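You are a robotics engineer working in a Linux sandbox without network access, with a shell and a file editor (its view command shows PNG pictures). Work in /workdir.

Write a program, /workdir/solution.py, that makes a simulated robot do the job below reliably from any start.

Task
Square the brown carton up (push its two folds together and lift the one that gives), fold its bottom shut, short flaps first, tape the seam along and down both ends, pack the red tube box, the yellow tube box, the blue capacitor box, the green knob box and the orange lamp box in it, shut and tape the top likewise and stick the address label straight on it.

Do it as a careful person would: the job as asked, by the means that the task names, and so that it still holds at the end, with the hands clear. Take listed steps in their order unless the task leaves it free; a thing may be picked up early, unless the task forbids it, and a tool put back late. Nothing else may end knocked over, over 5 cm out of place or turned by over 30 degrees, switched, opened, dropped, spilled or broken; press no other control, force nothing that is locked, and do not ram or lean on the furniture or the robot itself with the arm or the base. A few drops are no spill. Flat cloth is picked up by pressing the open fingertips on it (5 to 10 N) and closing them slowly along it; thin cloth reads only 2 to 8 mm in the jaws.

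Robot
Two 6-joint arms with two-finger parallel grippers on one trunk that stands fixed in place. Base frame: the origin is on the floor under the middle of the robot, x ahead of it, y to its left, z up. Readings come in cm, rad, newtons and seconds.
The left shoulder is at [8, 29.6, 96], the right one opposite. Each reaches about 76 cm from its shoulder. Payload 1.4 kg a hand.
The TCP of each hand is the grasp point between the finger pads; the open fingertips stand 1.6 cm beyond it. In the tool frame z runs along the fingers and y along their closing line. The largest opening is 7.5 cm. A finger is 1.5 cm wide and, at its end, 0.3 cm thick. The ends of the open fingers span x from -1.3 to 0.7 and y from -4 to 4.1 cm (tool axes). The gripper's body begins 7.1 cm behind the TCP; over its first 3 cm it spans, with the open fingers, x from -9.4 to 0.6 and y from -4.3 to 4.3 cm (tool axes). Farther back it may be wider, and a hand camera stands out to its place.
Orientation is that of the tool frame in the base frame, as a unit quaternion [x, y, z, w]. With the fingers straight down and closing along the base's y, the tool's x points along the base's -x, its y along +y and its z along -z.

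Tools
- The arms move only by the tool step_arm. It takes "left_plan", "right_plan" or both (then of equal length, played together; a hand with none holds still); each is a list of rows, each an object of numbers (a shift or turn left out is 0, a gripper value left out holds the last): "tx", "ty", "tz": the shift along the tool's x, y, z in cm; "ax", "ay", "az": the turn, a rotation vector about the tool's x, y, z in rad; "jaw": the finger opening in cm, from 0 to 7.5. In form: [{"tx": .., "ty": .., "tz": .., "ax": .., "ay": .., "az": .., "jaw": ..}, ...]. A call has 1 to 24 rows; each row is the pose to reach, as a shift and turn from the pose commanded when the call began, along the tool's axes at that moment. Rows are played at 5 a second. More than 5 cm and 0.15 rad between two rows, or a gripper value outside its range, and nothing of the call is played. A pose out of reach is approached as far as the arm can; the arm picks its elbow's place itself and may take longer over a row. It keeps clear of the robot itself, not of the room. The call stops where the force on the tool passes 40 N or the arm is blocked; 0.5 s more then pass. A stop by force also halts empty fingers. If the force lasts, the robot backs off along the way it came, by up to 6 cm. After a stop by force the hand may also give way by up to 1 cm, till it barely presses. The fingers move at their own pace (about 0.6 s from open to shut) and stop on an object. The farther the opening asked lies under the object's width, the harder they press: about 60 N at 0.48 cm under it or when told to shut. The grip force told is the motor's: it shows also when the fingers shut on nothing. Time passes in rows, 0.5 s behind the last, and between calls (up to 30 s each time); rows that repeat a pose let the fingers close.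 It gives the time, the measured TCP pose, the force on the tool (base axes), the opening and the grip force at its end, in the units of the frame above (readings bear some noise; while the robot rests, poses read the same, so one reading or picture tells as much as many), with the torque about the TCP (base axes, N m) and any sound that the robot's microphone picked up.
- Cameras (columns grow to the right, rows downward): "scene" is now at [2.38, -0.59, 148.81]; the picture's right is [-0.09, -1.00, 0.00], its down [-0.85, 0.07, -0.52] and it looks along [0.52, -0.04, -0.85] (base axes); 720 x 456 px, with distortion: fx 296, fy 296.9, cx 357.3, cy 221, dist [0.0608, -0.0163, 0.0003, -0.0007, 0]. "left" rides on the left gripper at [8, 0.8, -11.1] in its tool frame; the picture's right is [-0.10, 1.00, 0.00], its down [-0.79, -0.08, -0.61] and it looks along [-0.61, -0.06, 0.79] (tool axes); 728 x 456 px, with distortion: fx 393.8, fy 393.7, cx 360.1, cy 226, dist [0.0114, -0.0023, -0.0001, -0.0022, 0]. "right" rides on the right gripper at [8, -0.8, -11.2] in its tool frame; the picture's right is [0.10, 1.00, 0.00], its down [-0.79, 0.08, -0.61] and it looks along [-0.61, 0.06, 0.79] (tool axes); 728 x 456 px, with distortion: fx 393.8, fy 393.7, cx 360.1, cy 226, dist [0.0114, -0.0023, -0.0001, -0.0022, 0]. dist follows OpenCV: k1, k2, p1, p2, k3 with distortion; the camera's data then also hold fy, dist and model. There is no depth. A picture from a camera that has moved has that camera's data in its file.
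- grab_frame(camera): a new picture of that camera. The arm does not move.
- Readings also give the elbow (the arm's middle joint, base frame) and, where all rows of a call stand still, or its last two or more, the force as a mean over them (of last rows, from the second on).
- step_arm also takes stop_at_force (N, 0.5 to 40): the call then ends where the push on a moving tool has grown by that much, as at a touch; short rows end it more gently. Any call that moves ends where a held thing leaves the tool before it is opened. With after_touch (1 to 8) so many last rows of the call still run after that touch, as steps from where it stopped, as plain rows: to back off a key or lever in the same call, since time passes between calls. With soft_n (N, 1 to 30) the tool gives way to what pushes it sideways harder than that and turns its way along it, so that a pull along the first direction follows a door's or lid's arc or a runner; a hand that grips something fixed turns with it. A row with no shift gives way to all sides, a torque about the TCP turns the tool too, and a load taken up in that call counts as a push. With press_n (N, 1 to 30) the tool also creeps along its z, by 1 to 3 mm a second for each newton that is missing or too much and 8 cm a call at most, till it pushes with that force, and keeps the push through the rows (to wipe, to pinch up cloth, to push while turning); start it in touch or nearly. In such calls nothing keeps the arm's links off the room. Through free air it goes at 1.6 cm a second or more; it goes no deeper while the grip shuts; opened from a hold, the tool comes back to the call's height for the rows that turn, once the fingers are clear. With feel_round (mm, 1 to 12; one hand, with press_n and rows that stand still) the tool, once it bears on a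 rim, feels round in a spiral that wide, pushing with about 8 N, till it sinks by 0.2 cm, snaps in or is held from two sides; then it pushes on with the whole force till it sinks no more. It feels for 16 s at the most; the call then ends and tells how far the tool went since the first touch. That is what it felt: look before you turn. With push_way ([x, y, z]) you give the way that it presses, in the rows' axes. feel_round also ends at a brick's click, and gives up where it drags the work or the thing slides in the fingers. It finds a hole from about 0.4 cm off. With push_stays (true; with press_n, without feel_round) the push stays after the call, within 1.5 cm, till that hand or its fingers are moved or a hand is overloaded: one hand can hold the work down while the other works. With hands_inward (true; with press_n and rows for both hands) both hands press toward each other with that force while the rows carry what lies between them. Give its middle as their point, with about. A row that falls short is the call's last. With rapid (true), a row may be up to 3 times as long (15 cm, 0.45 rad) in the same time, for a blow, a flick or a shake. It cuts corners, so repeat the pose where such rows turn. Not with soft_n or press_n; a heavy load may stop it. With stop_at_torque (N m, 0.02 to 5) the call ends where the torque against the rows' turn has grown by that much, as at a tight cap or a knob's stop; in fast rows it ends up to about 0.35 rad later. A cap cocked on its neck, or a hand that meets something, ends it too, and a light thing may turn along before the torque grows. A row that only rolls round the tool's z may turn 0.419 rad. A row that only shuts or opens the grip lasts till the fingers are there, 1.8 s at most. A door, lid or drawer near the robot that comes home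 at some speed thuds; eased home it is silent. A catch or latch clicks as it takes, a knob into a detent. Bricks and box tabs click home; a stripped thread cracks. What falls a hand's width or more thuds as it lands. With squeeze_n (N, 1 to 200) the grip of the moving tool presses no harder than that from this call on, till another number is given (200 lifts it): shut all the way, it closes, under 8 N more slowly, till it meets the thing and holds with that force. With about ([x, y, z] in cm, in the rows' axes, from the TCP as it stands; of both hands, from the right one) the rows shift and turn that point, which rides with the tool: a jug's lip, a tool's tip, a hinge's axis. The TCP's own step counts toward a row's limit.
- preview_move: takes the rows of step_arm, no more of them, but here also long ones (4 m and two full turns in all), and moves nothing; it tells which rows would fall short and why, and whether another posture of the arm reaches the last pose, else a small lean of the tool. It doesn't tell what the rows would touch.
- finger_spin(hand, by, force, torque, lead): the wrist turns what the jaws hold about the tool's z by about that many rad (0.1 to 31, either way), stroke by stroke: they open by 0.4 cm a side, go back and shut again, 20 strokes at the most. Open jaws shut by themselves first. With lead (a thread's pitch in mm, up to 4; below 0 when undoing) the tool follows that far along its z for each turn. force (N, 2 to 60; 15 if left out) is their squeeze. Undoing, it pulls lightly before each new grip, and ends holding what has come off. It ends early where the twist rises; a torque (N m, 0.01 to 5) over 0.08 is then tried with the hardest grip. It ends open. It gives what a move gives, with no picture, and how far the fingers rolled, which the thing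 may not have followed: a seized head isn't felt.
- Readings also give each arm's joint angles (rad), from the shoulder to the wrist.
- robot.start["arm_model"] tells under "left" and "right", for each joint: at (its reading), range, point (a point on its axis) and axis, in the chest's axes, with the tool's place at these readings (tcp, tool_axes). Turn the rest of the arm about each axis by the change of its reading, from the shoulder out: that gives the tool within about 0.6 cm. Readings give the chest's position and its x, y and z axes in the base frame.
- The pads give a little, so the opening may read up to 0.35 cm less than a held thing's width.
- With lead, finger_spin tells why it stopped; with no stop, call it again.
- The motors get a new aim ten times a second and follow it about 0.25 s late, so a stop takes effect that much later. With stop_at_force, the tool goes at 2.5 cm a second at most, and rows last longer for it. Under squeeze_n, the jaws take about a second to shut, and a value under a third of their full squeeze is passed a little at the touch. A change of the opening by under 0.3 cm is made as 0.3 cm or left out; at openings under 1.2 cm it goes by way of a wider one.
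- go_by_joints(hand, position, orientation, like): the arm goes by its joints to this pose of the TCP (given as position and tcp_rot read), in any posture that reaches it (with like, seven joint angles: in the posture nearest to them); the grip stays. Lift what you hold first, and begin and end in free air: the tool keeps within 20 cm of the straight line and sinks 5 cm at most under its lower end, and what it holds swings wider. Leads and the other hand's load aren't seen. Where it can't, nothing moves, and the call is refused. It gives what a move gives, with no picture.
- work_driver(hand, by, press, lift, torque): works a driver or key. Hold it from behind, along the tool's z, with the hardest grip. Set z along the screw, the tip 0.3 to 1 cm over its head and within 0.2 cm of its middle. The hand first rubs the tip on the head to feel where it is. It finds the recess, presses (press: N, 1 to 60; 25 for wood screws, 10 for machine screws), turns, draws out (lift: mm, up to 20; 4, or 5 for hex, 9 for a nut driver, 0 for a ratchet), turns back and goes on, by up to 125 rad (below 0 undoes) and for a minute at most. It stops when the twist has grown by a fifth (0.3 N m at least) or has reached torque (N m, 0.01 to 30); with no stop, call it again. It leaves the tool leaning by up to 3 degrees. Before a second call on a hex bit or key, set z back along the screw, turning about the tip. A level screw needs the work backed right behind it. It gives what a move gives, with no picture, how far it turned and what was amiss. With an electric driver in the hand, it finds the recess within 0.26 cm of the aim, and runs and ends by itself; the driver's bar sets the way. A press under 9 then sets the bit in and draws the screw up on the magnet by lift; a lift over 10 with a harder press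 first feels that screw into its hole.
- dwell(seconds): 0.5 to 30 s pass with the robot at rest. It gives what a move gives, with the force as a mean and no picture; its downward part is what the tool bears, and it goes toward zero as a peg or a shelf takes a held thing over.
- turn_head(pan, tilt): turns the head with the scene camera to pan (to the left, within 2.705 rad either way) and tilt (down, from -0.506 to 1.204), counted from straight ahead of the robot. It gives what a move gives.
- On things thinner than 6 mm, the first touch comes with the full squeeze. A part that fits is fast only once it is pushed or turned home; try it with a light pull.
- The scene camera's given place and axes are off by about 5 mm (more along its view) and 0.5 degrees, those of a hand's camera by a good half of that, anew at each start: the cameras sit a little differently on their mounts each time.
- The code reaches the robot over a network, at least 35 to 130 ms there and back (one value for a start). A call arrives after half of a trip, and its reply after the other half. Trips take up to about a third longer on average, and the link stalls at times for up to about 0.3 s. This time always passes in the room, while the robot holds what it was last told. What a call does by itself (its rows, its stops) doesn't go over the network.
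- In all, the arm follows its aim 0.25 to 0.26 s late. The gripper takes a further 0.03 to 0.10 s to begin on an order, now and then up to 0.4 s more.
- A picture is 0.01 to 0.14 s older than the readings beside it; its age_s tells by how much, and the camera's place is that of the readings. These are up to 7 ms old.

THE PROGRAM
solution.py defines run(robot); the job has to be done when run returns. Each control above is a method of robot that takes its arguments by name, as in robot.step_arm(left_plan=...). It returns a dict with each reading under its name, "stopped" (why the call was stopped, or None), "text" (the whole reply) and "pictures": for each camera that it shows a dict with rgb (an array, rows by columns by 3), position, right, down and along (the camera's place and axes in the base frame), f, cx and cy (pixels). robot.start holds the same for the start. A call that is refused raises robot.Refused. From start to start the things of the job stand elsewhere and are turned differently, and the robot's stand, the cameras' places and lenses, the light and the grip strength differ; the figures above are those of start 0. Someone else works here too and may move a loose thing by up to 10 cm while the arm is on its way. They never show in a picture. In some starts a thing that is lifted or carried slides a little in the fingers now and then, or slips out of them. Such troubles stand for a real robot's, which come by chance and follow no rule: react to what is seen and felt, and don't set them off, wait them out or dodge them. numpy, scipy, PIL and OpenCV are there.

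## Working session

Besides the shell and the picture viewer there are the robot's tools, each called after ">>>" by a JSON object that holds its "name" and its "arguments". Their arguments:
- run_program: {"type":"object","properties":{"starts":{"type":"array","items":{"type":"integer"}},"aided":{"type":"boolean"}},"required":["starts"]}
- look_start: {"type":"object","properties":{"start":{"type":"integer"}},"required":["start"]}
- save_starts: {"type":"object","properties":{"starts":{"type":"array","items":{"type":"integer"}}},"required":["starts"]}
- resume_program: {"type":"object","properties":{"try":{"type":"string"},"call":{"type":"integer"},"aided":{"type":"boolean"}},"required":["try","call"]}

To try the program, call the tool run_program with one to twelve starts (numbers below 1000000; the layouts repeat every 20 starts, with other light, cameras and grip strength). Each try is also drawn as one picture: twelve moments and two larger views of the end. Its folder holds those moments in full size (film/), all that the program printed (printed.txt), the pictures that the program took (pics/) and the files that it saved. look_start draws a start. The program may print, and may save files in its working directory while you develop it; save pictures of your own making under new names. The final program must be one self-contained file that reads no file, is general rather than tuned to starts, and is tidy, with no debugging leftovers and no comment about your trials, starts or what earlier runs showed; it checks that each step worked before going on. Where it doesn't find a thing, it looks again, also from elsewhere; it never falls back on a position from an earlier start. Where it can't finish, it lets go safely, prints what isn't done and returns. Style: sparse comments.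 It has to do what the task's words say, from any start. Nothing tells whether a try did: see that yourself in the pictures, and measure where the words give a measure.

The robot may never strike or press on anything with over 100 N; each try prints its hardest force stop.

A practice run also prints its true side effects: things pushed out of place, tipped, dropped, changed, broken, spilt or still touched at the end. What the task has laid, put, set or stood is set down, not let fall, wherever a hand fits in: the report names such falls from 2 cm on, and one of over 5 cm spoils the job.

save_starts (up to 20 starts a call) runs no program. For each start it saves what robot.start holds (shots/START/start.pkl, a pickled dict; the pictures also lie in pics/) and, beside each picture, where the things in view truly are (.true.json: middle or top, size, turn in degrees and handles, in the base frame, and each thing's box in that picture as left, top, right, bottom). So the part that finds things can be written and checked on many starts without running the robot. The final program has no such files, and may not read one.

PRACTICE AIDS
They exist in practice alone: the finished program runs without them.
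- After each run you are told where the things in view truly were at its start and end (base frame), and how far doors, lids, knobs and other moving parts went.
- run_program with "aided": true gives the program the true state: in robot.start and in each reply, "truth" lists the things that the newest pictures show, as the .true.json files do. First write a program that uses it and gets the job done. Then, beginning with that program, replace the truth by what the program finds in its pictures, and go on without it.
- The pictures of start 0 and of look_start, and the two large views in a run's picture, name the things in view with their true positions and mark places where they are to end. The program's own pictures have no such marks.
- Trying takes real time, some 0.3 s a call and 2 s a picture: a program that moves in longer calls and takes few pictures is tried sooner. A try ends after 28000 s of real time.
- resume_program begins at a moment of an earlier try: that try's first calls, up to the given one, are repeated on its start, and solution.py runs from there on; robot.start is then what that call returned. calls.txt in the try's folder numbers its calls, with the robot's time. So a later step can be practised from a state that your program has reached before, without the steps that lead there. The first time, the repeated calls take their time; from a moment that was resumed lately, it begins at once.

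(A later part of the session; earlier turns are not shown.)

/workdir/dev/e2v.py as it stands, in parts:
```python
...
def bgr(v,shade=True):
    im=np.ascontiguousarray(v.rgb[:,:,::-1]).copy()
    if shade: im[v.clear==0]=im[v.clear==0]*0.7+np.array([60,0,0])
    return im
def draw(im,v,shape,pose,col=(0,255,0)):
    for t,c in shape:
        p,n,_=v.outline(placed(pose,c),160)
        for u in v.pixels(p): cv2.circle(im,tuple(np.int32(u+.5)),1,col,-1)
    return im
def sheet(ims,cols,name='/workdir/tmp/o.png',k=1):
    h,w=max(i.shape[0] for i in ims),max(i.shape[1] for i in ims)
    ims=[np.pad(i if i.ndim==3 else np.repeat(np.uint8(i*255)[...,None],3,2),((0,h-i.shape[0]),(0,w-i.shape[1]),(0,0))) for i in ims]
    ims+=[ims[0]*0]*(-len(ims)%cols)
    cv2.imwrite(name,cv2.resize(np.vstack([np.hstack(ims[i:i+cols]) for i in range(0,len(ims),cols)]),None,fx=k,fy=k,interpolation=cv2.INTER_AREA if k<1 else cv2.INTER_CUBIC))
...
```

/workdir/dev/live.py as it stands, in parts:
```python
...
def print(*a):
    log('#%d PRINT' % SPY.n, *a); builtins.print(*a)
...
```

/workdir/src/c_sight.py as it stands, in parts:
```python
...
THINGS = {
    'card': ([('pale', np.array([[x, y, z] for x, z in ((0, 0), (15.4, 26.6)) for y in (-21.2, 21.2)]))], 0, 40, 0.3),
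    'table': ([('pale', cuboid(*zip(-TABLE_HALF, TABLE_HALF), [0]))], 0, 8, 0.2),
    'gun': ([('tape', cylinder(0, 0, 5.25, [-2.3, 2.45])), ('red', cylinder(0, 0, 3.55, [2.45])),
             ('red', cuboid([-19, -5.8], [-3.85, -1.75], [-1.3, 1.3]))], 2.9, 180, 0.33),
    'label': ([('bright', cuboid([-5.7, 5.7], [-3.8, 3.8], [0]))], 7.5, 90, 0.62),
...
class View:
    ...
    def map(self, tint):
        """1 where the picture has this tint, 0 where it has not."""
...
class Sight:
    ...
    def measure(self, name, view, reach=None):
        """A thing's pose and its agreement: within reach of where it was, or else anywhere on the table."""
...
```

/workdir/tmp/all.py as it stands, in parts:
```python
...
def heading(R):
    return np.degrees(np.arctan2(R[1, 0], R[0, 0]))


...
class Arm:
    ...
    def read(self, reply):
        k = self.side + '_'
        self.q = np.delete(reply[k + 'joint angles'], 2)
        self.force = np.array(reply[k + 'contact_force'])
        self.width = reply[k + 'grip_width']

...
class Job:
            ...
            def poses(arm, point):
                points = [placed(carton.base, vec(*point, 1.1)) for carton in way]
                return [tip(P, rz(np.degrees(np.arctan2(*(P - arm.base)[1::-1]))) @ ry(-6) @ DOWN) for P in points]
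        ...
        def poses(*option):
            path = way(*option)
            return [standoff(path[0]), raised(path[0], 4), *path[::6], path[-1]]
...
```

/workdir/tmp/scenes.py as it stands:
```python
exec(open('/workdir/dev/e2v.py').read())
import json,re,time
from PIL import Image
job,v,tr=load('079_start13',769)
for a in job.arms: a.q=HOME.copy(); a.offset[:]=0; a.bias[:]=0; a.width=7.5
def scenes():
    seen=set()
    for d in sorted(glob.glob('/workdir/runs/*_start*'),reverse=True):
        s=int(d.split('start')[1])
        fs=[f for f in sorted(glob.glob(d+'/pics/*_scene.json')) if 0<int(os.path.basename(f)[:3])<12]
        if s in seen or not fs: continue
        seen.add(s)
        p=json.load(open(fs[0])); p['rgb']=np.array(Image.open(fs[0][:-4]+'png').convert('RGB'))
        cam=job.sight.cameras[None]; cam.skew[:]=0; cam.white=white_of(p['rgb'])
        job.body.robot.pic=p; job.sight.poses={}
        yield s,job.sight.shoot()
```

>>> {"name": "run_program", "arguments": {"starts": [213,211,203,215,201,204,206,207,208,209,214,216]}}

```text
start 213: the program ran to its end; ended at 2067 s after 806 calls; force stops 0; side effects: none; picture: runs/083_start213/film.png
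truly, at the start (base frame, cm): brown carton middle [37.8, -2.9, 74.2], turned -84.0 degrees; red tube box middle [30.0, 17.6, 76.0], turned 88.0 degrees; brown carton inside top [33.3, -3.4, 82.8], turned -84.0 degrees; yellow tube box middle [35.9, 30.7, 76.0], turned -95.0 degrees; blue capacitor box middle [31.1, 38.9, 75.5], turned -30.0 degrees; green knob box middle [48.5, 19.4, 75.6], turned 7.0 degrees; orange lamp box middle [27.5, -36.8, 75.5], turned -152.0 degrees; address label middle [59.5, 25.1, 81.5], turned -115.0 degrees; brown carton left bottom flap middle [28.5, -0.4, 74.9], turned to 0.0 degrees (shut 90.0, open 0.0); brown carton front bottom flap middle [28.4, -3.9, 74.2], turned to 0.0 degrees (shut 90.0, open 0.0); brown carton left wall middle [37.4, 0.6, 74.9], turned to 2.0 degrees (shut 90.0, open 0.0); brown carton back bottom flap middle [30.3, -20.8, 75.2], turned to 0.0 degrees (shut 90.0, open 0.0); brown carton back wall middle [39.6, -19.8, 75.2], turned to 178.0 degrees (shut 90.0, open 0.0); brown carton left top flap middle [46.3, 1.5, 74.9], turned to 0.0 degrees (shut 90.0, open 0.0); brown carton front top flap middle [47.1, -1.9, 74.2], turned to 0.0 degrees (shut 90.0, open 0.0); brown carton back top flap middle [48.9, -18.8, 75.2], turned to 0.0 degrees (shut 90.0, open 0.0)
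truly, at the end (base frame, cm): green knob box middle [37.8, -3.5, 77.8], turned -72.0 degrees; address label middle [36.5, -2.3, 84.5], turned -164.0 degrees; roll of packing paper middle [64.0, 38.8, 89.0], turned -90.0 degrees; brown carton left top flap middle [38.5, 6.0, 83.9], turned to 89.9 degrees (shut 90.0, open 0.0); brown carton right top flap middle [42.6, -9.2, 83.9], turned to 89.9 degrees (shut 90.0, open 0.0); brown carton left wall middle [37.1, 10.1, 79.2], turned to 87.8 degrees (shut 90.0, open 0.0); brown carton back top flap middle [36.4, -3.1, 84.3], turned to 90.2 degrees (shut 90.0, open 0.0); brown carton right wall middle [43.9, -13.3, 79.2], turned to 87.8 degrees (shut 90.0, open 0.0)
truly, parts that move: brown carton left bottom flap turns from 90 (shut) to 0 (open) degrees: 0 at the start, 0 to 118.3 on the way, 89.7 at the end; brown carton front bottom flap turns from 90 (shut) to 0 (open) degrees: 0 at the start, 0 to 90.3 on the way, 90.2 at the end; brown carton left wall turns from 90 (shut) to 0 (open) degrees: 2 at the start, 2 to 135 on the way, 87.8 at the end; brown carton back bottom flap turns from 90 (shut) to 0 (open) degrees: 0 at the start, 0 to 90.3 on the way, 90 at the end; brown carton back wall turns from 90 (shut) to 0 (open) degrees: 178 at the start, 45 to 178 on the way, 92.2 at the end; brown carton left top flap turns from 90 (shut) to 0 (open) degrees: 0 at the start, -0.5 to 98.4 on the way, 89.9 at the end; brown carton front top flap turns from 90 (shut) to 0 (open) degrees: 0 at the start, -0.9 to 90.3 on the way, 90.1 at the end; brown carton back top flap turns from 90 (shut) to 0 (open) degrees: 0 at the start, -0.1 to 90.3 on the way, 90.2 at the end
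Done.

start 211: the program ran to its end; ended at 2307 s after 909 calls; force stops 0; side effects: none; picture: runs/083_start211/film.png
truly, at the start (base frame, cm): brown carton middle [44.1, 3.9, 74.2], turned -89.0 degrees; red tube box middle [44.9, 25.3, 76.0], turned -99.0 degrees; brown carton inside top [39.6, 3.8, 82.8], turned -89.0 degrees; yellow tube box middle [37.7, 38.9, 76.0], turned -160.0 degrees; blue capacitor box middle [48.9, 35.4, 75.5], turned -172.0 degrees; green knob box middle [60.5, 25.9, 75.6], turned -89.0 degrees; orange lamp box middle [44.5, -36.5, 75.5], turned 166.0 degrees; address label middle [69.2, 28.0, 81.5], turned -92.0 degrees; brown carton back bottom flap middle [35.1, -13.3, 75.2], turned to 0.0 degrees (shut 90.0, open 0.0); brown carton front bottom flap middle [34.7, 3.6, 74.2], turned to 0.0 degrees (shut 90.0, open 0.0); brown carton left bottom flap middle [35.0, 7.2, 74.9], turned to 0.0 degrees (shut 90.0, open 0.0); brown carton back wall middle [44.5, -13.1, 75.2], turned to 178.0 degrees (shut 90.0, open 0.0); brown carton left wall middle [44.0, 7.4, 74.9], turned to 2.0 degrees (shut 90.0, open 0.0); brown carton back top flap middle [53.9, -12.9, 75.2], turned to 0.0 degrees (shut 90.0, open 0.0); brown carton front top flap middle [53.5, 4.1, 74.2], turned to 0.0 degrees (shut 90.0, open 0.0); brown carton left top flap middle [53.0, 7.6, 74.9], turned to 0.0 degrees (shut 90.0, open 0.0)
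truly, at the end (base frame, cm): brown carton middle [48.8, 0.9, 79.2], turned -73.0 degrees; green knob box middle [35.3, 3.7, 80.3], turned 19.0 degrees; address label middle [37.1, -2.8, 84.5], turned -163.0 degrees; brown carton right top flap middle [42.7, -9.5, 83.9], turned to 89.9 degrees (shut 90.0, open 0.0); brown carton right wall middle [44.1, -13.6, 79.2], turned to 88.1 degrees (shut 90.0, open 0.0); brown carton back top flap middle [36.5, -3.4, 84.3], turned to 90.2 degrees (shut 90.0, open 0.0); brown carton front top flap middle [44.7, -0.4, 84.3], turned to 90.2 degrees (shut 90.0, open 0.0); brown carton left top flap middle [38.4, 5.7, 83.9], turned to 89.9 degrees (shut 90.0, open 0.0); brown carton back wall middle [32.4, -4.7, 79.2], turned to 91.9 degrees (shut 90.0, open 0.0)
truly, parts that move: brown carton back bottom flap turns from 90 (shut) to 0 (open) degrees: 0 at the start, 0 to 90.3 on the way, 90 at the end; brown carton front bottom flap turns from 90 (shut) to 0 (open) degrees: 0 at the start, 0 to 90.3 on the way, 90.2 at the end; brown carton left bottom flap turns from 90 (shut) to 0 (open) degrees: 0 at the start, 0 to 117.8 on the way, 89.7 at the end; brown carton back wall turns from 90 (shut) to 0 (open) degrees: 178 at the start, 45 to 178 on the way, 91.9 at the end; brown carton left wall turns from 90 (shut) to 0 (open) degrees: 2 at the start, 2 to 135 on the way, 88.1 at the end; brown carton back top flap turns from 90 (shut) to 0 (open) degrees: 0 at the start, -1 to 90.3 on the way, 90.2 at the end; brown carton front top flap turns from 90 (shut) to 0 (open) degrees: 0 at the start, -0.4 to 90.3 on the way, 90.2 at the end; brown carton left top flap turns from 90 (shut) to 0 (open) degrees: 0 at the start,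 -0.6 to 102.8 on the way, 89.9 at the end
Trying again: stopped in row 8 (right hand): the held thing left the tool; the commanded pose is now the measured one
Trying again: the fingers missed the tape gun
Trying again: an arm would meet the robot
Trying again: an arm would meet the robot
Trying again: an arm would meet the robot
Stopped: an arm would meet the robot. Not done: stick the label on.

start 203: the program ran to its end; ended at 2088 s after 827 calls; force stops 0; side effects: none; picture: runs/083_start203/film.png
truly, at the start (base frame, cm): brown carton middle [41.1, 4.6, 74.2], turned -90.0 degrees; red tube box middle [44.5, 25.8, 76.0], turned 160.0 degrees; brown carton inside top [36.6, 4.6, 82.8], turned -90.0 degrees; yellow tube box middle [54.7, 22.9, 76.0], turned 2.0 degrees; blue capacitor box middle [40.0, 39.2, 75.5], turned -111.0 degrees; green knob box middle [54.8, 40.3, 75.6], turned 112.0 degrees; orange lamp box middle [41.2, -28.0, 75.5], turned 177.0 degrees; address label middle [65.6, 25.6, 81.5], turned -108.0 degrees; brown carton back bottom flap middle [31.6, -12.4, 75.2], turned to 0.0 degrees (shut 90.0, open 0.0); brown carton front bottom flap middle [31.7, 4.6, 74.2], turned to 0.0 degrees (shut 90.0, open 0.0); brown carton left bottom flap middle [32.1, 8.1, 74.9], turned to 0.0 degrees (shut 90.0, open 0.0); brown carton back wall middle [41.0, -12.4, 75.2], turned to 178.0 degrees (shut 90.0, open 0.0); brown carton left wall middle [41.1, 8.1, 74.9], turned to 2.0 degrees (shut 90.0, open 0.0); brown carton back top flap middle [50.3, -12.5, 75.2], turned to 0.0 degrees (shut 90.0, open 0.0); brown carton front top flap middle [50.5, 4.5, 74.2], turned to 0.0 degrees (shut 90.0, open 0.0); brown carton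 left top flap middle [50.1, 8.0, 74.9], turned to 0.0 degrees (shut 90.0, open 0.0)
truly, at the end (base frame, cm): green knob box middle [35.7, 2.3, 80.3], turned -161.0 degrees; address label middle [36.2, -3.8, 84.5], turned -163.0 degrees; brown carton right top flap middle [42.8, -9.8, 83.9], turned to 89.9 degrees (shut 90.0, open 0.0); brown carton left top flap middle [38.3, 5.3, 83.9], turned to 89.9 degrees (shut 90.0, open 0.0); brown carton back top flap middle [36.4, -3.7, 84.3], turned to 90.1 degrees (shut 90.0, open 0.0); brown carton left wall middle [36.9, 9.4, 79.2], turned to 88.7 degrees (shut 90.0, open 0.0)
truly, parts that move: brown carton back bottom flap turns from 90 (shut) to 0 (open) degrees: 0 at the start, 0 to 90.3 on the way, 90 at the end; brown carton front bottom flap turns from 90 (shut) to 0 (open) degrees: 0 at the start, 0 to 90.3 on the way, 90.2 at the end; brown carton left bottom flap turns from 90 (shut) to 0 (open) degrees: 0 at the start, 0 to 118.5 on the way, 89.8 at the end; brown carton back wall turns from 90 (shut) to 0 (open) degrees: 178 at the start, 45 to 178 on the way, 91.3 at the end; brown carton left wall turns from 90 (shut) to 0 (open) degrees: 2 at the start, 2 to 135 on the way, 88.7 at the end; brown carton back top flap turns from 90 (shut) to 0 (open) degrees: 0 at the start, -1.8 to 90.3 on the way, 90.1 at the end; brown carton front top flap turns from 90 (shut) to 0 (open) degrees: 0 at the start, -5.8 to 90.3 on the way, 90.1 at the end; brown carton left top flap turns from 90 (shut) to 0 (open) degrees: 0 at the start, 0 to 99.6 on the way, 89.9 at the end
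Done.

start 215: the program ran to its end; ended at 2141 s after 848 calls; force stops 0; side effects: none; picture: runs/083_start215/film.png
truly, at the start (base frame, cm): brown carton middle [31.9, -5.7, 74.2], turned -96.0 degrees; red tube box middle [28.7, 11.5, 76.0], turned 86.0 degrees; brown carton inside top [27.4, -5.2, 82.8], turned -96.0 degrees; yellow tube box middle [24.4, 23.5, 76.0], turned -107.0 degrees; blue capacitor box middle [51.3, -7.0, 75.5], turned 157.0 degrees; green knob box middle [41.8, 19.9, 75.6], turned -126.0 degrees; orange lamp box middle [26.5, -46.9, 75.5], turned -166.0 degrees; address label middle [53.4, 13.5, 81.5], turned -76.0 degrees; brown carton back wall middle [30.1, -22.6, 75.2], turned to 178.0 degrees (shut 90.0, open 0.0); brown carton back bottom flap middle [20.7, -21.6, 75.2], turned to 0.0 degrees (shut 90.0, open 0.0); brown carton left wall middle [32.2, -2.2, 74.9], turned to 2.0 degrees (shut 90.0, open 0.0); brown carton back top flap middle [39.4, -23.6, 75.2], turned to 0.0 degrees (shut 90.0, open 0.0); brown carton left bottom flap middle [23.3, -1.2, 74.9], turned to 0.0 degrees (shut 90.0, open 0.0); brown carton front bottom flap middle [22.5, -4.7, 74.2], turned to 0.0 degrees (shut 90.0, open 0.0); brown carton front top flap middle [41.2, -6.7, 74.2], turned to 0.0 degrees (shut 90.0, open 0.0); brown carton left top flap middle [41.2, -3.2, 74.9], turned to 0.0 degrees (shut 90.0, open 0.0)
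truly, at the end (base frame, cm): brown carton middle [50.1, -13.8, 79.2], turned -74.0 degrees; green knob box middle [42.2, -10.2, 81.2], turned 109.0 degrees; address label middle [37.8, -17.8, 84.5], turned -166.0 degrees; brown carton right top flap middle [43.8, -24.0, 83.9], turned to 89.8 degrees (shut 90.0, open 0.0); brown carton back top flap middle [37.6, -17.8, 84.3], turned to 90.1 degrees (shut 90.0, open 0.0); roll of packing paper middle [59.0, 33.8, 89.0], turned -90.0 degrees; brown carton front top flap middle [45.9, -15.0, 84.3], turned to 90.1 degrees (shut 90.0, open 0.0); brown carton left top flap middle [39.7, -8.8, 83.9], turned to 89.8 degrees (shut 90.0, open 0.0); brown carton back wall middle [33.4, -18.9, 79.2], turned to 91.3 degrees (shut 90.0, open 0.0); red tape gun middle [38.4, -48.5, 76.9], turned 10.0 degrees
truly, parts that move: brown carton back wall turns from 90 (shut) to 0 (open) degrees: 178 at the start, 45 to 178 on the way, 91.3 at the end; brown carton back bottom flap turns from 90 (shut) to 0 (open) degrees: 0 at the start, 0 to 90.3 on the way, 90 at the end; brown carton left wall turns from 90 (shut) to 0 (open) degrees: 2 at the start, 2 to 135 on the way, 88.7 at the end; brown carton back top flap turns from 90 (shut) to 0 (open) degrees: 0 at the start, -0.2 to 90.3 on the way, 90.1 at the end; brown carton left bottom flap turns from 90 (shut) to 0 (open) degrees: 0 at the start, 0 to 117.4 on the way, 89.7 at the end; brown carton front bottom flap turns from 90 (shut) to 0 (open) degrees: 0 at the start, -1.5 to 90.3 on the way, 90.2 at the end; brown carton front top flap turns from 90 (shut) to 0 (open) degrees: 0 at the start, -6.1 to 90.3 on the way, 90.1 at the end; brown carton left top flap turns from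 90 (shut) to 0 (open) degrees: 0 at the start, 0 to 91 on the way, 89.8 at the end
Done.

start 201: the program ran to its end; ended at 2223 s after 844 calls; force stops 0; side effects: none; picture: runs/083_start201/film.png
truly, at the start (base frame, cm): brown carton middle [41.3, -6.8, 74.2], turned -101.0 degrees; red tube box middle [28.0, 10.0, 76.0], turned -92.0 degrees; brown carton inside top [36.9, -5.9, 82.8], turned -101.0 degrees; yellow tube box middle [43.1, 30.4, 76.0], turned 98.0 degrees; blue capacitor box middle [50.7, 19.7, 75.5], turned 27.0 degrees; green knob box middle [39.7, 21.3, 75.6], turned 49.0 degrees; orange lamp box middle [26.7, -43.4, 75.5], turned -143.0 degrees; address label middle [62.4, 16.7, 81.5], turned -81.0 degrees; brown carton front bottom flap middle [32.1, -5.0, 74.2], turned to 0.0 degrees (shut 90.0, open 0.0); brown carton left bottom flap middle [33.1, -1.6, 74.9], turned to 0.0 degrees (shut 90.0, open 0.0); brown carton left wall middle [41.9, -3.3, 74.9], turned to 2.0 degrees (shut 90.0, open 0.0); brown carton back bottom flap middle [28.8, -21.6, 75.2], turned to 0.0 degrees (shut 90.0, open 0.0); brown carton back wall middle [38.0, -23.4, 75.2], turned to 178.0 degrees (shut 90.0, open 0.0); brown carton left top flap middle [50.8, -5.1, 74.9], turned to 0.0 degrees (shut 90.0, open 0.0); brown carton front top flap middle [50.5, -8.6, 74.2], turned to 0.0 degrees (shut 90.0, open 0.0); brown carton back top flap middle [47.2, -25.3, 75.2], turned to 0.0 degrees (shut 90.0, open 0.0)
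truly, at the end (base frame, cm): brown carton middle [52.6, -9.8, 79.2], turned -72.0 degrees; green knob box middle [39.7, -8.6, 80.3], turned -161.0 degrees; address label middle [40.7, -13.8, 84.5], turned -162.0 degrees; brown carton right top flap middle [46.8, -20.1, 83.9], turned to 89.8 degrees (shut 90.0, open 0.0); brown carton back top flap middle [40.3, -14.2, 84.3], turned to 90.1 degrees (shut 90.0, open 0.0); roll of packing paper middle [64.0, 33.8, 89.0], turned -90.0 degrees; brown carton front top flap middle [48.5, -11.1, 84.3], turned to 90.1 degrees (shut 90.0, open 0.0); brown carton right wall middle [48.2, -24.2, 79.2], turned to 88.9 degrees (shut 90.0, open 0.0); brown carton back wall middle [36.2, -15.5, 79.2], turned to 91.1 degrees (shut 90.0, open 0.0); brown carton left top flap middle [42.0, -5.2, 83.9], turned to 89.8 degrees (shut 90.0, open 0.0)
truly, parts that move: brown carton front bottom flap turns from 90 (shut) to 0 (open) degrees: 0 at the start, 0 to 90.3 on the way, 90.2 at the end; brown carton left bottom flap turns from 90 (shut) to 0 (open) degrees: 0 at the start, 0 to 118.8 on the way, 89.7 at the end; brown carton left wall turns from 90 (shut) to 0 (open) degrees: 2 at the start, 2 to 135 on the way, 88.9 at the end; brown carton back bottom flap turns from 90 (shut) to 0 (open) degrees: 0 at the start, 0 to 90.3 on the way, 90 at the end; brown carton back wall turns from 90 (shut) to 0 (open) degrees: 178 at the start, 45 to 178 on the way, 91.1 at the end; brown carton left top flap turns from 90 (shut) to 0 (open) degrees: 0 at the start, 0 to 102.2 on the way, 89.8 at the end; brown carton front top flap turns from 90 (shut) to 0 (open) degrees: 0 at the start, 0 to 90.3 on the way, 90.1 at the end; brown carton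 back top flap turns from 90 (shut) to 0 (open) degrees: 0 at the start, -0.7 to 90.3 on the way, 90.1 at the end
Done.

start 204: the program ran to its end; ended at 2244 s after 850 calls; force stops 0; side effects: none; picture: runs/083_start204/film.png
truly, at the start (base frame, cm): brown carton middle [42.2, 0.0, 74.2], turned -80.0 degrees; red tube box middle [38.9, 40.0, 76.0], turned -30.0 degrees; brown carton inside top [37.8, -0.8, 82.8], turned -80.0 degrees; yellow tube box middle [28.0, 19.7, 76.0], turned 112.0 degrees; blue capacitor box middle [43.3, 20.3, 75.5], turned -82.0 degrees; green knob box middle [49.2, 37.0, 75.6], turned -79.0 degrees; orange lamp box middle [28.4, -38.6, 75.5], turned 166.0 degrees; address label middle [64.6, 17.5, 81.5], turned -59.0 degrees; brown carton left bottom flap middle [32.7, 1.9, 74.9], turned to 0.0 degrees (shut 90.0, open 0.0); brown carton front bottom flap middle [32.9, -1.6, 74.2], turned to 0.0 degrees (shut 90.0, open 0.0); brown carton back bottom flap middle [35.7, -18.3, 75.2], turned to 0.0 degrees (shut 90.0, open 0.0); brown carton left wall middle [41.6, 3.4, 74.9], turned to 2.0 degrees (shut 90.0, open 0.0); brown carton back wall middle [45.0, -16.8, 75.2], turned to 178.0 degrees (shut 90.0, open 0.0); brown carton left top flap middle [50.5, 4.9, 74.9], turned to 0.0 degrees (shut 90.0, open 0.0); brown carton front top flap middle [51.4, 1.5, 74.2], turned to 0.0 degrees (shut 90.0, open 0.0); brown carton back top flap middle [54.2, -15.2, 75.2], turned to 0.0 degrees (shut 90.0, open 0.0)
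truly, at the end (base frame, cm): green knob box middle [43.1, -15.6, 80.3], turned 20.0 degrees; address label middle [43.5, -17.2, 84.5], turned -161.0 degrees; brown carton back top flap middle [42.5, -17.6, 84.3], turned to 90.1 degrees (shut 90.0, open 0.0); brown carton right top flap middle [49.1, -23.6, 83.9], turned to 89.8 degrees (shut 90.0, open 0.0); brown carton front top flap middle [50.7, -14.7, 84.3], turned to 90.1 degrees (shut 90.0, open 0.0); brown carton back wall middle [38.4, -19.0, 79.2], turned to 90.5 degrees (shut 90.0, open 0.0); roll of packing paper middle [64.0, 38.8, 89.0], turned -90.0 degrees; brown carton left top flap middle [44.1, -8.7, 83.9], turned to 89.8 degrees (shut 90.0, open 0.0)
truly, parts that move: brown carton left bottom flap turns from 90 (shut) to 0 (open) degrees: 0 at the start, 0 to 119.3 on the way, 89.7 at the end; brown carton front bottom flap turns from 90 (shut) to 0 (open) degrees: 0 at the start, -0.6 to 90.3 on the way, 90 at the end; brown carton back bottom flap turns from 90 (shut) to 0 (open) degrees: 0 at the start, 0 to 90.3 on the way, 90.1 at the end; brown carton left wall turns from 90 (shut) to 0 (open) degrees: 2 at the start, 2 to 135 on the way, 89.5 at the end; brown carton back wall turns from 90 (shut) to 0 (open) degrees: 178 at the start, 45 to 178 on the way, 90.5 at the end; brown carton left top flap turns from 90 (shut) to 0 (open) degrees: 0 at the start, 0 to 97 on the way, 89.8 at the end; brown carton front top flap turns from 90 (shut) to 0 (open) degrees: 0 at the start, -0.6 to 90.3 on the way, 90.1 at the end; brown carton back top flap turns from 90 (shut) to 0 (open) degrees: 0 at the start, -0.7 to 90.3 on the way, 90.1 at the end
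Done.

start 206: the program ran to its end; ended at 2312 s after 895 calls; force stops 0; side effects: none; picture: runs/083_start206/film.png
truly, at the start (base frame, cm): brown carton middle [45.8, 0.7, 74.2], turned -105.0 degrees; red tube box middle [35.5, 19.1, 76.0], turned -89.0 degrees; brown carton inside top [41.5, 1.8, 82.8], turned -105.0 degrees; yellow tube box middle [47.4, 36.7, 76.0], turned -165.0 degrees; blue capacitor box middle [47.9, 21.6, 75.5], turned -124.0 degrees; green knob box middle [30.4, 31.6, 75.6], turned 20.0 degrees; orange lamp box middle [36.0, -36.1, 75.5], turned -138.0 degrees; address label middle [69.3, 23.1, 81.5], turned -86.0 degrees; brown carton left bottom flap middle [38.0, 6.4, 74.9], turned to 0.0 degrees (shut 90.0, open 0.0); red tape gun middle [48.4, -38.3, 76.9], turned 10.0 degrees; brown carton front bottom flap middle [36.7, 3.1, 74.2], turned to 0.0 degrees (shut 90.0, open 0.0); brown carton left wall middle [46.7, 4.1, 74.9], turned to 2.0 degrees (shut 90.0, open 0.0); brown carton right bottom flap middle [31.8, -16.8, 74.5], turned to -0.0 degrees (shut 90.0, open 0.0); brown carton right wall middle [40.5, -19.1, 74.5], turned to 2.0 degrees (shut 90.0, open 0.0); brown carton back bottom flap middle [32.3, -13.3, 75.2], turned to 0.0 degrees (shut 90.0, open 0.0); brown carton back wall middle [41.4, -15.7, 75.2], turned to 178.0 degrees (shut 90.0, open 0.0)
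truly, at the end (base frame, cm): brown carton middle [49.5, 0.3, 79.2], turned -67.0 degrees; blue capacitor box middle [42.4, 2.6, 80.2], turned 23.0 degrees; green knob box middle [36.6, 0.8, 80.3], turned -157.0 degrees; address label middle [38.5, -4.3, 84.5], turned -158.0 degrees; brown carton right top flap middle [44.6, -10.0, 83.9], turned to 89.9 degrees (shut 90.0, open 0.0); brown carton back top flap middle [37.3, -4.2, 84.3], turned to 90.1 degrees (shut 90.0, open 0.0); brown carton right wall middle [46.1, -14.0, 79.2], turned to 92.1 degrees (shut 90.0, open 0.0); brown carton left top flap middle [38.2, 4.4, 83.9], turned to 89.9 degrees (shut 90.0, open 0.0); red tape gun middle [48.6, -38.5, 76.9], turned 10.0 degrees; brown carton left wall middle [36.7, 8.5, 79.2], turned to 92.1 degrees (shut 90.0, open 0.0)
truly, parts that move: brown carton left bottom flap turns from 90 (shut) to 0 (open) degrees: 0 at the start, 0 to 118.6 on the way, 89.7 at the end; brown carton front bottom flap turns from 90 (shut) to 0 (open) degrees: 0 at the start, -0.1 to 90.3 on the way, 90 at the end; brown carton left wall turns from 90 (shut) to 0 (open) degrees: 2 at the start, 2 to 135 on the way, 92.1 at the end; brown carton right bottom flap turns from 90 (shut) to 0 (open) degrees: -0 at the start, -0 to 120.6 on the way, 89.7 at the end; brown carton right wall turns from 90 (shut) to 0 (open) degrees: 2 at the start, 2 to 92.2 on the way, 92.1 at the end; brown carton back bottom flap turns from 90 (shut) to 0 (open) degrees: 0 at the start, 0 to 90.3 on the way, 90 at the end; brown carton back wall turns from 90 (shut) to 0 (open) degrees: 178 at the start, 45 to 178 on the way, 87.9 at the end; brown carton right top flap turns from 90 (shut) to 0 (open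) degrees: -0 at the start, -0 to 112.9 on the way, 89.9 at the end
Trying again: stopped in row 8 (left hand): the held thing left the tool; the commanded pose is now the measured one
Trying again: the tape does not take on the end
Done.

start 207: the program ran to its end; ended at 251 s after 85 calls; force stops 0; side effects: none; picture: runs/083_start207/film.png
truly, at the start (base frame, cm): brown carton middle [39.8, -6.1, 74.2], turned -4.0 degrees; red tube box middle [52.2, 20.2, 76.0], turned -85.0 degrees; brown carton inside top [39.5, -10.6, 82.8], turned -4.0 degrees; yellow tube box middle [39.6, 21.1, 76.0], turned -142.0 degrees; blue capacitor box middle [51.1, 12.8, 75.5], turned -87.0 degrees; green knob box middle [36.3, 35.8, 75.6], turned 76.0 degrees; orange lamp box middle [40.0, -27.8, 75.5], turned 156.0 degrees; address label middle [62.3, 16.4, 81.5], turned -95.0 degrees; brown carton left top flap middle [37.0, 3.1, 74.9], turned to 0.0 degrees (shut 90.0, open 0.0); brown carton front top flap middle [40.5, 3.2, 74.2], turned to 0.0 degrees (shut 90.0, open 0.0); brown carton left bottom flap middle [35.6, -14.8, 74.9], turned to 0.0 degrees (shut 90.0, open 0.0); brown carton left wall middle [36.3, -5.9, 74.9], turned to 2.0 degrees (shut 90.0, open 0.0); brown carton front bottom flap middle [39.1, -15.5, 74.2], turned to 0.0 degrees (shut 90.0, open 0.0); brown carton back top flap middle [57.5, 1.9, 75.2], turned to 0.0 degrees (shut 90.0, open 0.0); label feeder middle [67.2, 15.9, 77.7], turned -95.0 degrees; roll of packing paper middle [69.0, 33.8, 89.0], turned -90.0 degrees
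truly, at the end (base frame, cm): brown carton middle [39.8, -6.1, 74.2], turned -4.0 degrees; red tube box middle [52.2, 20.2, 76.0], turned -85.0 degrees; brown carton inside top [39.5, -10.6, 82.8], turned -4.0 degrees; yellow tube box middle [39.6, 21.1, 76.0], turned -142.0 degrees; blue capacitor box middle [51.1, 12.8, 75.5], turned -87.0 degrees; green knob box middle [36.3, 35.8, 75.6], turned 76.0 degrees; orange lamp box middle [40.0, -27.8, 75.5], turned 156.0 degrees; address label middle [62.3, 16.4, 81.5], turned -95.0 degrees; brown carton left bottom flap middle [35.6, -14.8, 74.9], turned to 0.0 degrees (shut 90.0, open 0.0)
truly, parts that move: brown carton left top flap turns from 90 (shut) to 0 (open) degrees: 0 at the start, 0 to 0 on the way, 0 at the end; brown carton front top flap turns from 90 (shut) to 0 (open) degrees: 0 at the start, 0 to 0 on the way, 0 at the end; brown carton left bottom flap turns from 90 (shut) to 0 (open) degrees: 0 at the start, 0 to 0 on the way, 0 at the end; brown carton left wall turns from 90 (shut) to 0 (open) degrees: 2 at the start, 2 to 2 on the way, 2 at the end; brown carton front bottom flap turns from 90 (shut) to 0 (open) degrees: 0 at the start, 0 to 0 on the way, 0 at the end; brown carton back top flap turns from 90 (shut) to 0 (open) degrees: 0 at the start, 0 to 0 on the way, 0 at the end; brown carton back bottom flap turns from 90 (shut) to 0 (open) degrees: 0 at the start, 0 to 0 on the way, 0 at the end; brown carton back wall turns from 90 (shut) to 0 (open) degrees: 178 at the start, 178 to 178 on the way, 178 at the end
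Stopped: the yellow is nowhere to be seen. Not done: look over the table, lay the tape gun ready, square the carton up, turn it bottom up, shut and tape its bottom, stand it upright, pack the boxes, shut and tape its top, put the tape gun back, stick the label on.

start 208: the program ran to its end; ended at 2449 s after 958 calls; force stops 0; side effects: none; picture: runs/083_start208/film.png
truly, at the start (base frame, cm): brown carton middle [27.7, -4.7, 74.2], turned -96.0 degrees; red tube box middle [19.4, 22.0, 76.0], turned -164.0 degrees; brown carton inside top [23.3, -4.2, 82.8], turned -96.0 degrees; yellow tube box middle [40.4, 16.0, 76.0], turned -150.0 degrees; blue capacitor box middle [47.4, -2.1, 75.5], turned 1.0 degrees; green knob box middle [40.2, 27.1, 75.6], turned -119.0 degrees; orange lamp box middle [22.1, -46.2, 75.5], turned -176.0 degrees; address label middle [52.5, 18.1, 81.5], turned -98.0 degrees; roll of packing paper middle [54.0, 33.8, 89.0], turned -90.0 degrees; brown carton left wall middle [28.1, -1.2, 74.9], turned to 2.0 degrees (shut 90.0, open 0.0); brown carton left bottom flap middle [19.1, -0.3, 74.9], turned to 0.0 degrees (shut 90.0, open 0.0); brown carton front bottom flap middle [18.4, -3.7, 74.2], turned to 0.0 degrees (shut 90.0, open 0.0); brown carton left top flap middle [37.0, -2.1, 74.9], turned to 0.0 degrees (shut 90.0, open 0.0); brown carton back wall middle [25.9, -21.6, 75.2], turned to 178.0 degrees (shut 90.0, open 0.0); label feeder middle [57.4, 17.4, 77.7], turned -98.0 degrees; brown carton front top flap middle [37.0, -5.7, 74.2], turned to 0.0 degrees (shut 90.0, open 0.0)
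truly, at the end (base frame, cm): green knob box middle [35.5, -1.4, 80.3], turned 15.0 degrees; address label middle [36.4, -6.3, 84.5], turned -165.0 degrees; roll of packing paper middle [54.0, 33.8, 89.0], turned -90.0 degrees; brown carton right top flap middle [41.6, -13.3, 83.9], turned to 89.7 degrees (shut 90.0, open 0.0); brown carton back top flap middle [35.7, -6.9, 84.3], turned to 90.0 degrees (shut 90.0, open 0.0); brown carton front top flap middle [44.0, -4.2, 84.3], turned to 90.0 degrees (shut 90.0, open 0.0); brown carton back wall middle [31.5, -8.0, 79.2], turned to 92.2 degrees (shut 90.0, open 0.0)
truly, parts that move: brown carton left wall turns from 90 (shut) to 0 (open) degrees: 2 at the start, 2 to 135 on the way, 87.8 at the end; brown carton left bottom flap turns from 90 (shut) to 0 (open) degrees: 0 at the start, 0 to 121 on the way, 89.7 at the end; brown carton front bottom flap turns from 90 (shut) to 0 (open) degrees: 0 at the start, -1 to 90.3 on the way, 90.2 at the end; brown carton left top flap turns from 90 (shut) to 0 (open) degrees: 0 at the start, -0.4 to 103 on the way, 89.7 at the end; brown carton back wall turns from 90 (shut) to 0 (open) degrees: 178 at the start, 45 to 178 on the way, 92.2 at the end; brown carton front top flap turns from 90 (shut) to 0 (open) degrees: 0 at the start, -5.9 to 90.3 on the way, 90 at the end; brown carton back bottom flap turns from 90 (shut) to 0 (open) degrees: 0 at the start, 0 to 90.3 on the way, 90 at the end; brown carton back top flap turns from 90 (shut) to 0 (open) degrees: 0 at the start, -4 to 90.3 on the way, 90 at the end
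Trying again: an arm would meet the robot
Trying again: an arm would meet the robot
Trying again: an arm would meet the robot
Stopped: an arm would meet the robot. Not done: stick the label on.

start 209: the program ran to its end; ended at 2155 s after 847 calls; force stops 0; side effects: none; picture: runs/083_start209/film.png
truly, at the start (base frame, cm): brown carton middle [44.0, -0.7, 74.2], turned -81.0 degrees; red tube box middle [38.7, 35.5, 76.0], turned -96.0 degrees; brown carton inside top [39.6, -1.3, 82.8], turned -81.0 degrees; yellow tube box middle [37.4, 23.4, 76.0], turned -35.0 degrees; blue capacitor box middle [58.9, 16.3, 75.5], turned 76.0 degrees; green knob box middle [51.2, 34.8, 75.6], turned -71.0 degrees; orange lamp box middle [41.0, -36.7, 75.5], turned -180.0 degrees; address label middle [69.5, 18.6, 81.5], turned -98.0 degrees; brown carton left bottom flap middle [34.5, 1.5, 74.9], turned to 0.0 degrees (shut 90.0, open 0.0); brown carton left wall middle [43.4, 2.8, 74.9], turned to 2.0 degrees (shut 90.0, open 0.0); brown carton front bottom flap middle [34.7, -2.1, 74.2], turned to 0.0 degrees (shut 90.0, open 0.0); brown carton left top flap middle [52.3, 4.2, 74.9], turned to 0.0 degrees (shut 90.0, open 0.0); brown carton right bottom flap middle [38.2, -22.3, 74.5], turned to -0.0 degrees (shut 90.0, open 0.0); brown carton back bottom flap middle [37.3, -18.9, 75.2], turned to 0.0 degrees (shut 90.0, open 0.0); red tape gun middle [53.4, -43.3, 76.9], turned 10.0 degrees; brown carton front top flap middle [53.2, 0.8, 74.2], turned to 0.0 degrees (shut 90.0, open 0.0)
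truly, at the end (base frame, cm): green knob box middle [36.0, -0.1, 80.3], turned 21.0 degrees; address label middle [37.7, -4.1, 84.5], turned -159.0 degrees; brown carton right top flap middle [43.9, -10.1, 83.9], turned to 89.9 degrees (shut 90.0, open 0.0); brown carton back top flap middle [36.7, -4.1, 84.3], turned to 90.1 degrees (shut 90.0, open 0.0); brown carton left top flap middle [37.8, 4.4, 83.9], turned to 89.9 degrees (shut 90.0, open 0.0)
truly, parts that move: brown carton left bottom flap turns from 90 (shut) to 0 (open) degrees: 0 at the start, 0 to 121 on the way, 89.7 at the end; brown carton left wall turns from 90 (shut) to 0 (open) degrees: 2 at the start, 2 to 135 on the way, 92.1 at the end; brown carton front bottom flap turns from 90 (shut) to 0 (open) degrees: 0 at the start, -0.4 to 90.3 on the way, 90.2 at the end; brown carton left top flap turns from 90 (shut) to 0 (open) degrees: 0 at the start, 0 to 101.6 on the way, 89.9 at the end; brown carton right bottom flap turns from 90 (shut) to 0 (open) degrees: -0 at the start, -0 to 118.7 on the way, 89.7 at the end; brown carton back bottom flap turns from 90 (shut) to 0 (open) degrees: 0 at the start, 0 to 90.3 on the way, 90 at the end; brown carton front top flap turns from 90 (shut) to 0 (open) degrees: 0 at the start, -6.5 to 90.3 on the way, 90.1 at the end; brown carton right wall turns from 90 (shut) to 0 (open) degrees: 2 at the start, 2 to 92.1 on the way, 92.1 at the end
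Done.

start 214: the program ran to its end; ended at 2433 s after 923 calls; force stops 0; side effects: none; picture: runs/083_start214/film.png
truly, at the start (base frame, cm): brown carton middle [44.0, -5.7, 74.2], turned -90.0 degrees; red tube box middle [32.7, 13.3, 76.0], turned -71.0 degrees; brown carton inside top [39.5, -5.7, 82.8], turned -90.0 degrees; yellow tube box middle [33.9, 22.8, 76.0], turned -108.0 degrees; blue capacitor box middle [54.8, 12.5, 75.5], turned -1.0 degrees; green knob box middle [48.7, 29.9, 75.6], turned -57.0 degrees; orange lamp box middle [33.5, -41.7, 75.5], turned -170.0 degrees; address label middle [63.5, 15.8, 81.5], turned -90.0 degrees; brown carton back bottom flap middle [34.6, -22.7, 75.2], turned to 0.0 degrees (shut 90.0, open 0.0); brown carton front bottom flap middle [34.6, -5.7, 74.2], turned to 0.0 degrees (shut 90.0, open 0.0); brown carton left bottom flap middle [35.0, -2.2, 74.9], turned to 0.0 degrees (shut 90.0, open 0.0); brown carton back wall middle [44.0, -22.7, 75.2], turned to 178.0 degrees (shut 90.0, open 0.0); brown carton left wall middle [44.0, -2.2, 74.9], turned to 2.0 degrees (shut 90.0, open 0.0); brown carton back top flap middle [53.4, -22.7, 75.2], turned to 0.0 degrees (shut 90.0, open 0.0); brown carton front top flap middle [53.4, -5.7, 74.2], turned to 0.0 degrees (shut 90.0, open 0.0); brown carton left top flap middle [53.0, -2.2, 74.9], turned to 0.0 degrees (shut 90.0, open 0.0)
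truly, at the end (base frame, cm): green knob box middle [39.1, -7.4, 80.3], turned 14.0 degrees; address label middle [40.4, -12.1, 84.5], turned -165.0 degrees; brown carton right top flap middle [45.4, -19.2, 83.9], turned to 89.8 degrees (shut 90.0, open 0.0); brown carton back top flap middle [39.5, -13.0, 84.3], turned to 90.1 degrees (shut 90.0, open 0.0); brown carton front top flap middle [47.8, -10.2, 84.3], turned to 90.1 degrees (shut 90.0, open 0.0); brown carton back wall middle [35.3, -14.1, 79.2], turned to 92.2 degrees (shut 90.0, open 0.0); brown carton left top flap middle [41.8, -3.9, 83.9], turned to 89.8 degrees (shut 90.0, open 0.0)
truly, parts that move: brown carton back bottom flap turns from 90 (shut) to 0 (open) degrees: 0 at the start, 0 to 90.3 on the way, 90 at the end; brown carton front bottom flap turns from 90 (shut) to 0 (open) degrees: 0 at the start, -0.1 to 90.3 on the way, 90.1 at the end; brown carton left bottom flap turns from 90 (shut) to 0 (open) degrees: 0 at the start, 0 to 119.2 on the way, 89.8 at the end; brown carton back wall turns from 90 (shut) to 0 (open) degrees: 178 at the start, 45 to 178 on the way, 92.2 at the end; brown carton left wall turns from 90 (shut) to 0 (open) degrees: 2 at the start, 2 to 135 on the way, 87.8 at the end; brown carton back top flap turns from 90 (shut) to 0 (open) degrees: 0 at the start, -0.7 to 90.3 on the way, 90.1 at the end; brown carton front top flap turns from 90 (shut) to 0 (open) degrees: 0 at the start, -4.2 to 90.3 on the way, 90.1 at the end; brown carton left top flap turns from 90 (shut) to 0 (open) degrees: 0 at the start, -0.2 to 98.3 on the way, 89.8 at the end
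Trying again: the fingers missed the orange box
Done.

start 216: the program ran to its end; ended at 2170 s after 845 calls; force stops 0; side effects: none; picture: runs/083_start216/film.png
truly, at the start (base frame, cm): brown carton middle [39.0, 9.3, 74.2], turned -90.0 degrees; red tube box middle [26.3, 29.0, 76.0], turned -93.0 degrees; brown carton inside top [34.5, 9.3, 82.8], turned -90.0 degrees; yellow tube box middle [35.8, 44.0, 76.0], turned -143.0 degrees; blue capacitor box middle [49.3, 29.0, 75.5], turned 168.0 degrees; green knob box middle [25.6, 42.0, 75.6], turned 84.0 degrees; orange lamp box middle [28.5, -26.7, 75.5], turned -170.0 degrees; address label middle [58.5, 30.8, 81.5], turned -90.0 degrees; red tape gun middle [43.4, -33.3, 76.9], turned 10.0 degrees; brown carton right bottom flap middle [30.0, -11.2, 74.5], turned to -0.0 degrees (shut 90.0, open 0.0); brown carton right wall middle [39.0, -11.2, 74.5], turned to 2.0 degrees (shut 90.0, open 0.0); brown carton back bottom flap middle [29.6, -7.7, 75.2], turned to 0.0 degrees (shut 90.0, open 0.0); brown carton back wall middle [39.0, -7.7, 75.2], turned to 178.0 degrees (shut 90.0, open 0.0); roll of packing paper middle [64.0, 48.8, 89.0], turned -90.0 degrees; brown carton right top flap middle [48.0, -11.2, 74.5], turned to -0.0 degrees (shut 90.0, open 0.0); brown carton left bottom flap middle [30.0, 12.8, 74.9], turned to 0.0 degrees (shut 90.0, open 0.0)
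truly, at the end (base frame, cm): green knob box middle [37.2, 0.9, 80.4], turned 19.0 degrees; address label middle [38.7, -3.6, 84.5], turned -159.0 degrees; brown carton right top flap middle [44.2, -9.9, 83.9], turned to 89.8 degrees (shut 90.0, open 0.0); red tape gun middle [43.4, -33.2, 76.9], turned 10.0 degrees; brown carton back top flap middle [37.4, -4.0, 84.3], turned to 90.1 degrees (shut 90.0, open 0.0); brown carton left top flap middle [38.7, 4.9, 83.9], turned to 89.8 degrees (shut 90.0, open 0.0)
truly, parts that move: brown carton right bottom flap turns from 90 (shut) to 0 (open) degrees: -0 at the start, -0 to 117.5 on the way, 89.7 at the end; brown carton right wall turns from 90 (shut) to 0 (open) degrees: 2 at the start, 2 to 90 on the way, 90 at the end; brown carton back bottom flap turns from 90 (shut) to 0 (open) degrees: 0 at the start, 0 to 90.3 on the way, 90 at the end; brown carton back wall turns from 90 (shut) to 0 (open) degrees: 178 at the start, 45 to 178 on the way, 90 at the end; brown carton right top flap turns from 90 (shut) to 0 (open) degrees: -0 at the start, -0 to 110.4 on the way, 89.8 at the end; brown carton left bottom flap turns from 90 (shut) to 0 (open) degrees: 0 at the start, 0 to 116.2 on the way, 89.8 at the end; brown carton back top flap turns from 90 (shut) to 0 (open) degrees: 0 at the start, -0.9 to 90.3 on the way, 90.1 at the end; brown carton left wall turns from 90 (shut) to 0 (open) degrees: 2 at the start, 2 to 135 on the way, 90 at the end
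Done.
```

```bash
cd /workdir && ls runs/083_start207/pics | grep png | tr '\n' ' '; cat > tmp/q19.py <<'EOF'
exec(open('/workdir/tmp/scenes.py').read())
for s,w in scenes():
    if s!=207: continue
    im=bgr(w); print(w.camera.white)
    for n in THINGS:
        pose,sc=job.sight.measure(n,w); print(n,pose[0],'%.0f %.2f'%(heading(pose[1]),sc)); job.sight.poses[n]=pose; draw(im,w,THINGS[n][0],pose)
    sheet([bgr(w,False),im,w.map('yellow'),w.map('brown')],2); break
EOF
python3 tmp/q19.py
```

```text
000_left.png 000_right.png 000_scene.png 008_scene.png 013_left.png 017_left.png 020_left.png 024_left.png 028_left.png 032_left.png 040_right.png 044_right.png 047_right.png 051_right.png 055_right.png 059_right.png 063_scene.png 067_left.png 071_left.png 073_left.png 077_left.png 081_left.png 084_left.png 090_right.png 094_right.png 096_right.png 100_right.png 103_right.png 107_right.png [187. 160. 137.]
card [ 69.76 -16.36  74.  ] -7 0.67
table [59.02 -7.31 74.  ] -0 0.57
gun [ 52.7  -46.68  76.9 ] 9 0.84
label [63.78 16.75 81.5 ] -5 0.87
carton [40.78 -5.79 74.  ] 86 0.73
paper [43.36 22.53 74.  ] 0 0.19
red [53.8  20.79 76.  ] 3 0.34
yellow [80.13 49.79 76.  ] 31 0.12
blue [52.47 13.24 75.5 ] 5 0.93
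green [37.59 36.44 75.6 ] -14 0.94
orange [ 41.07 -27.75  75.5 ] 66 0.83
```

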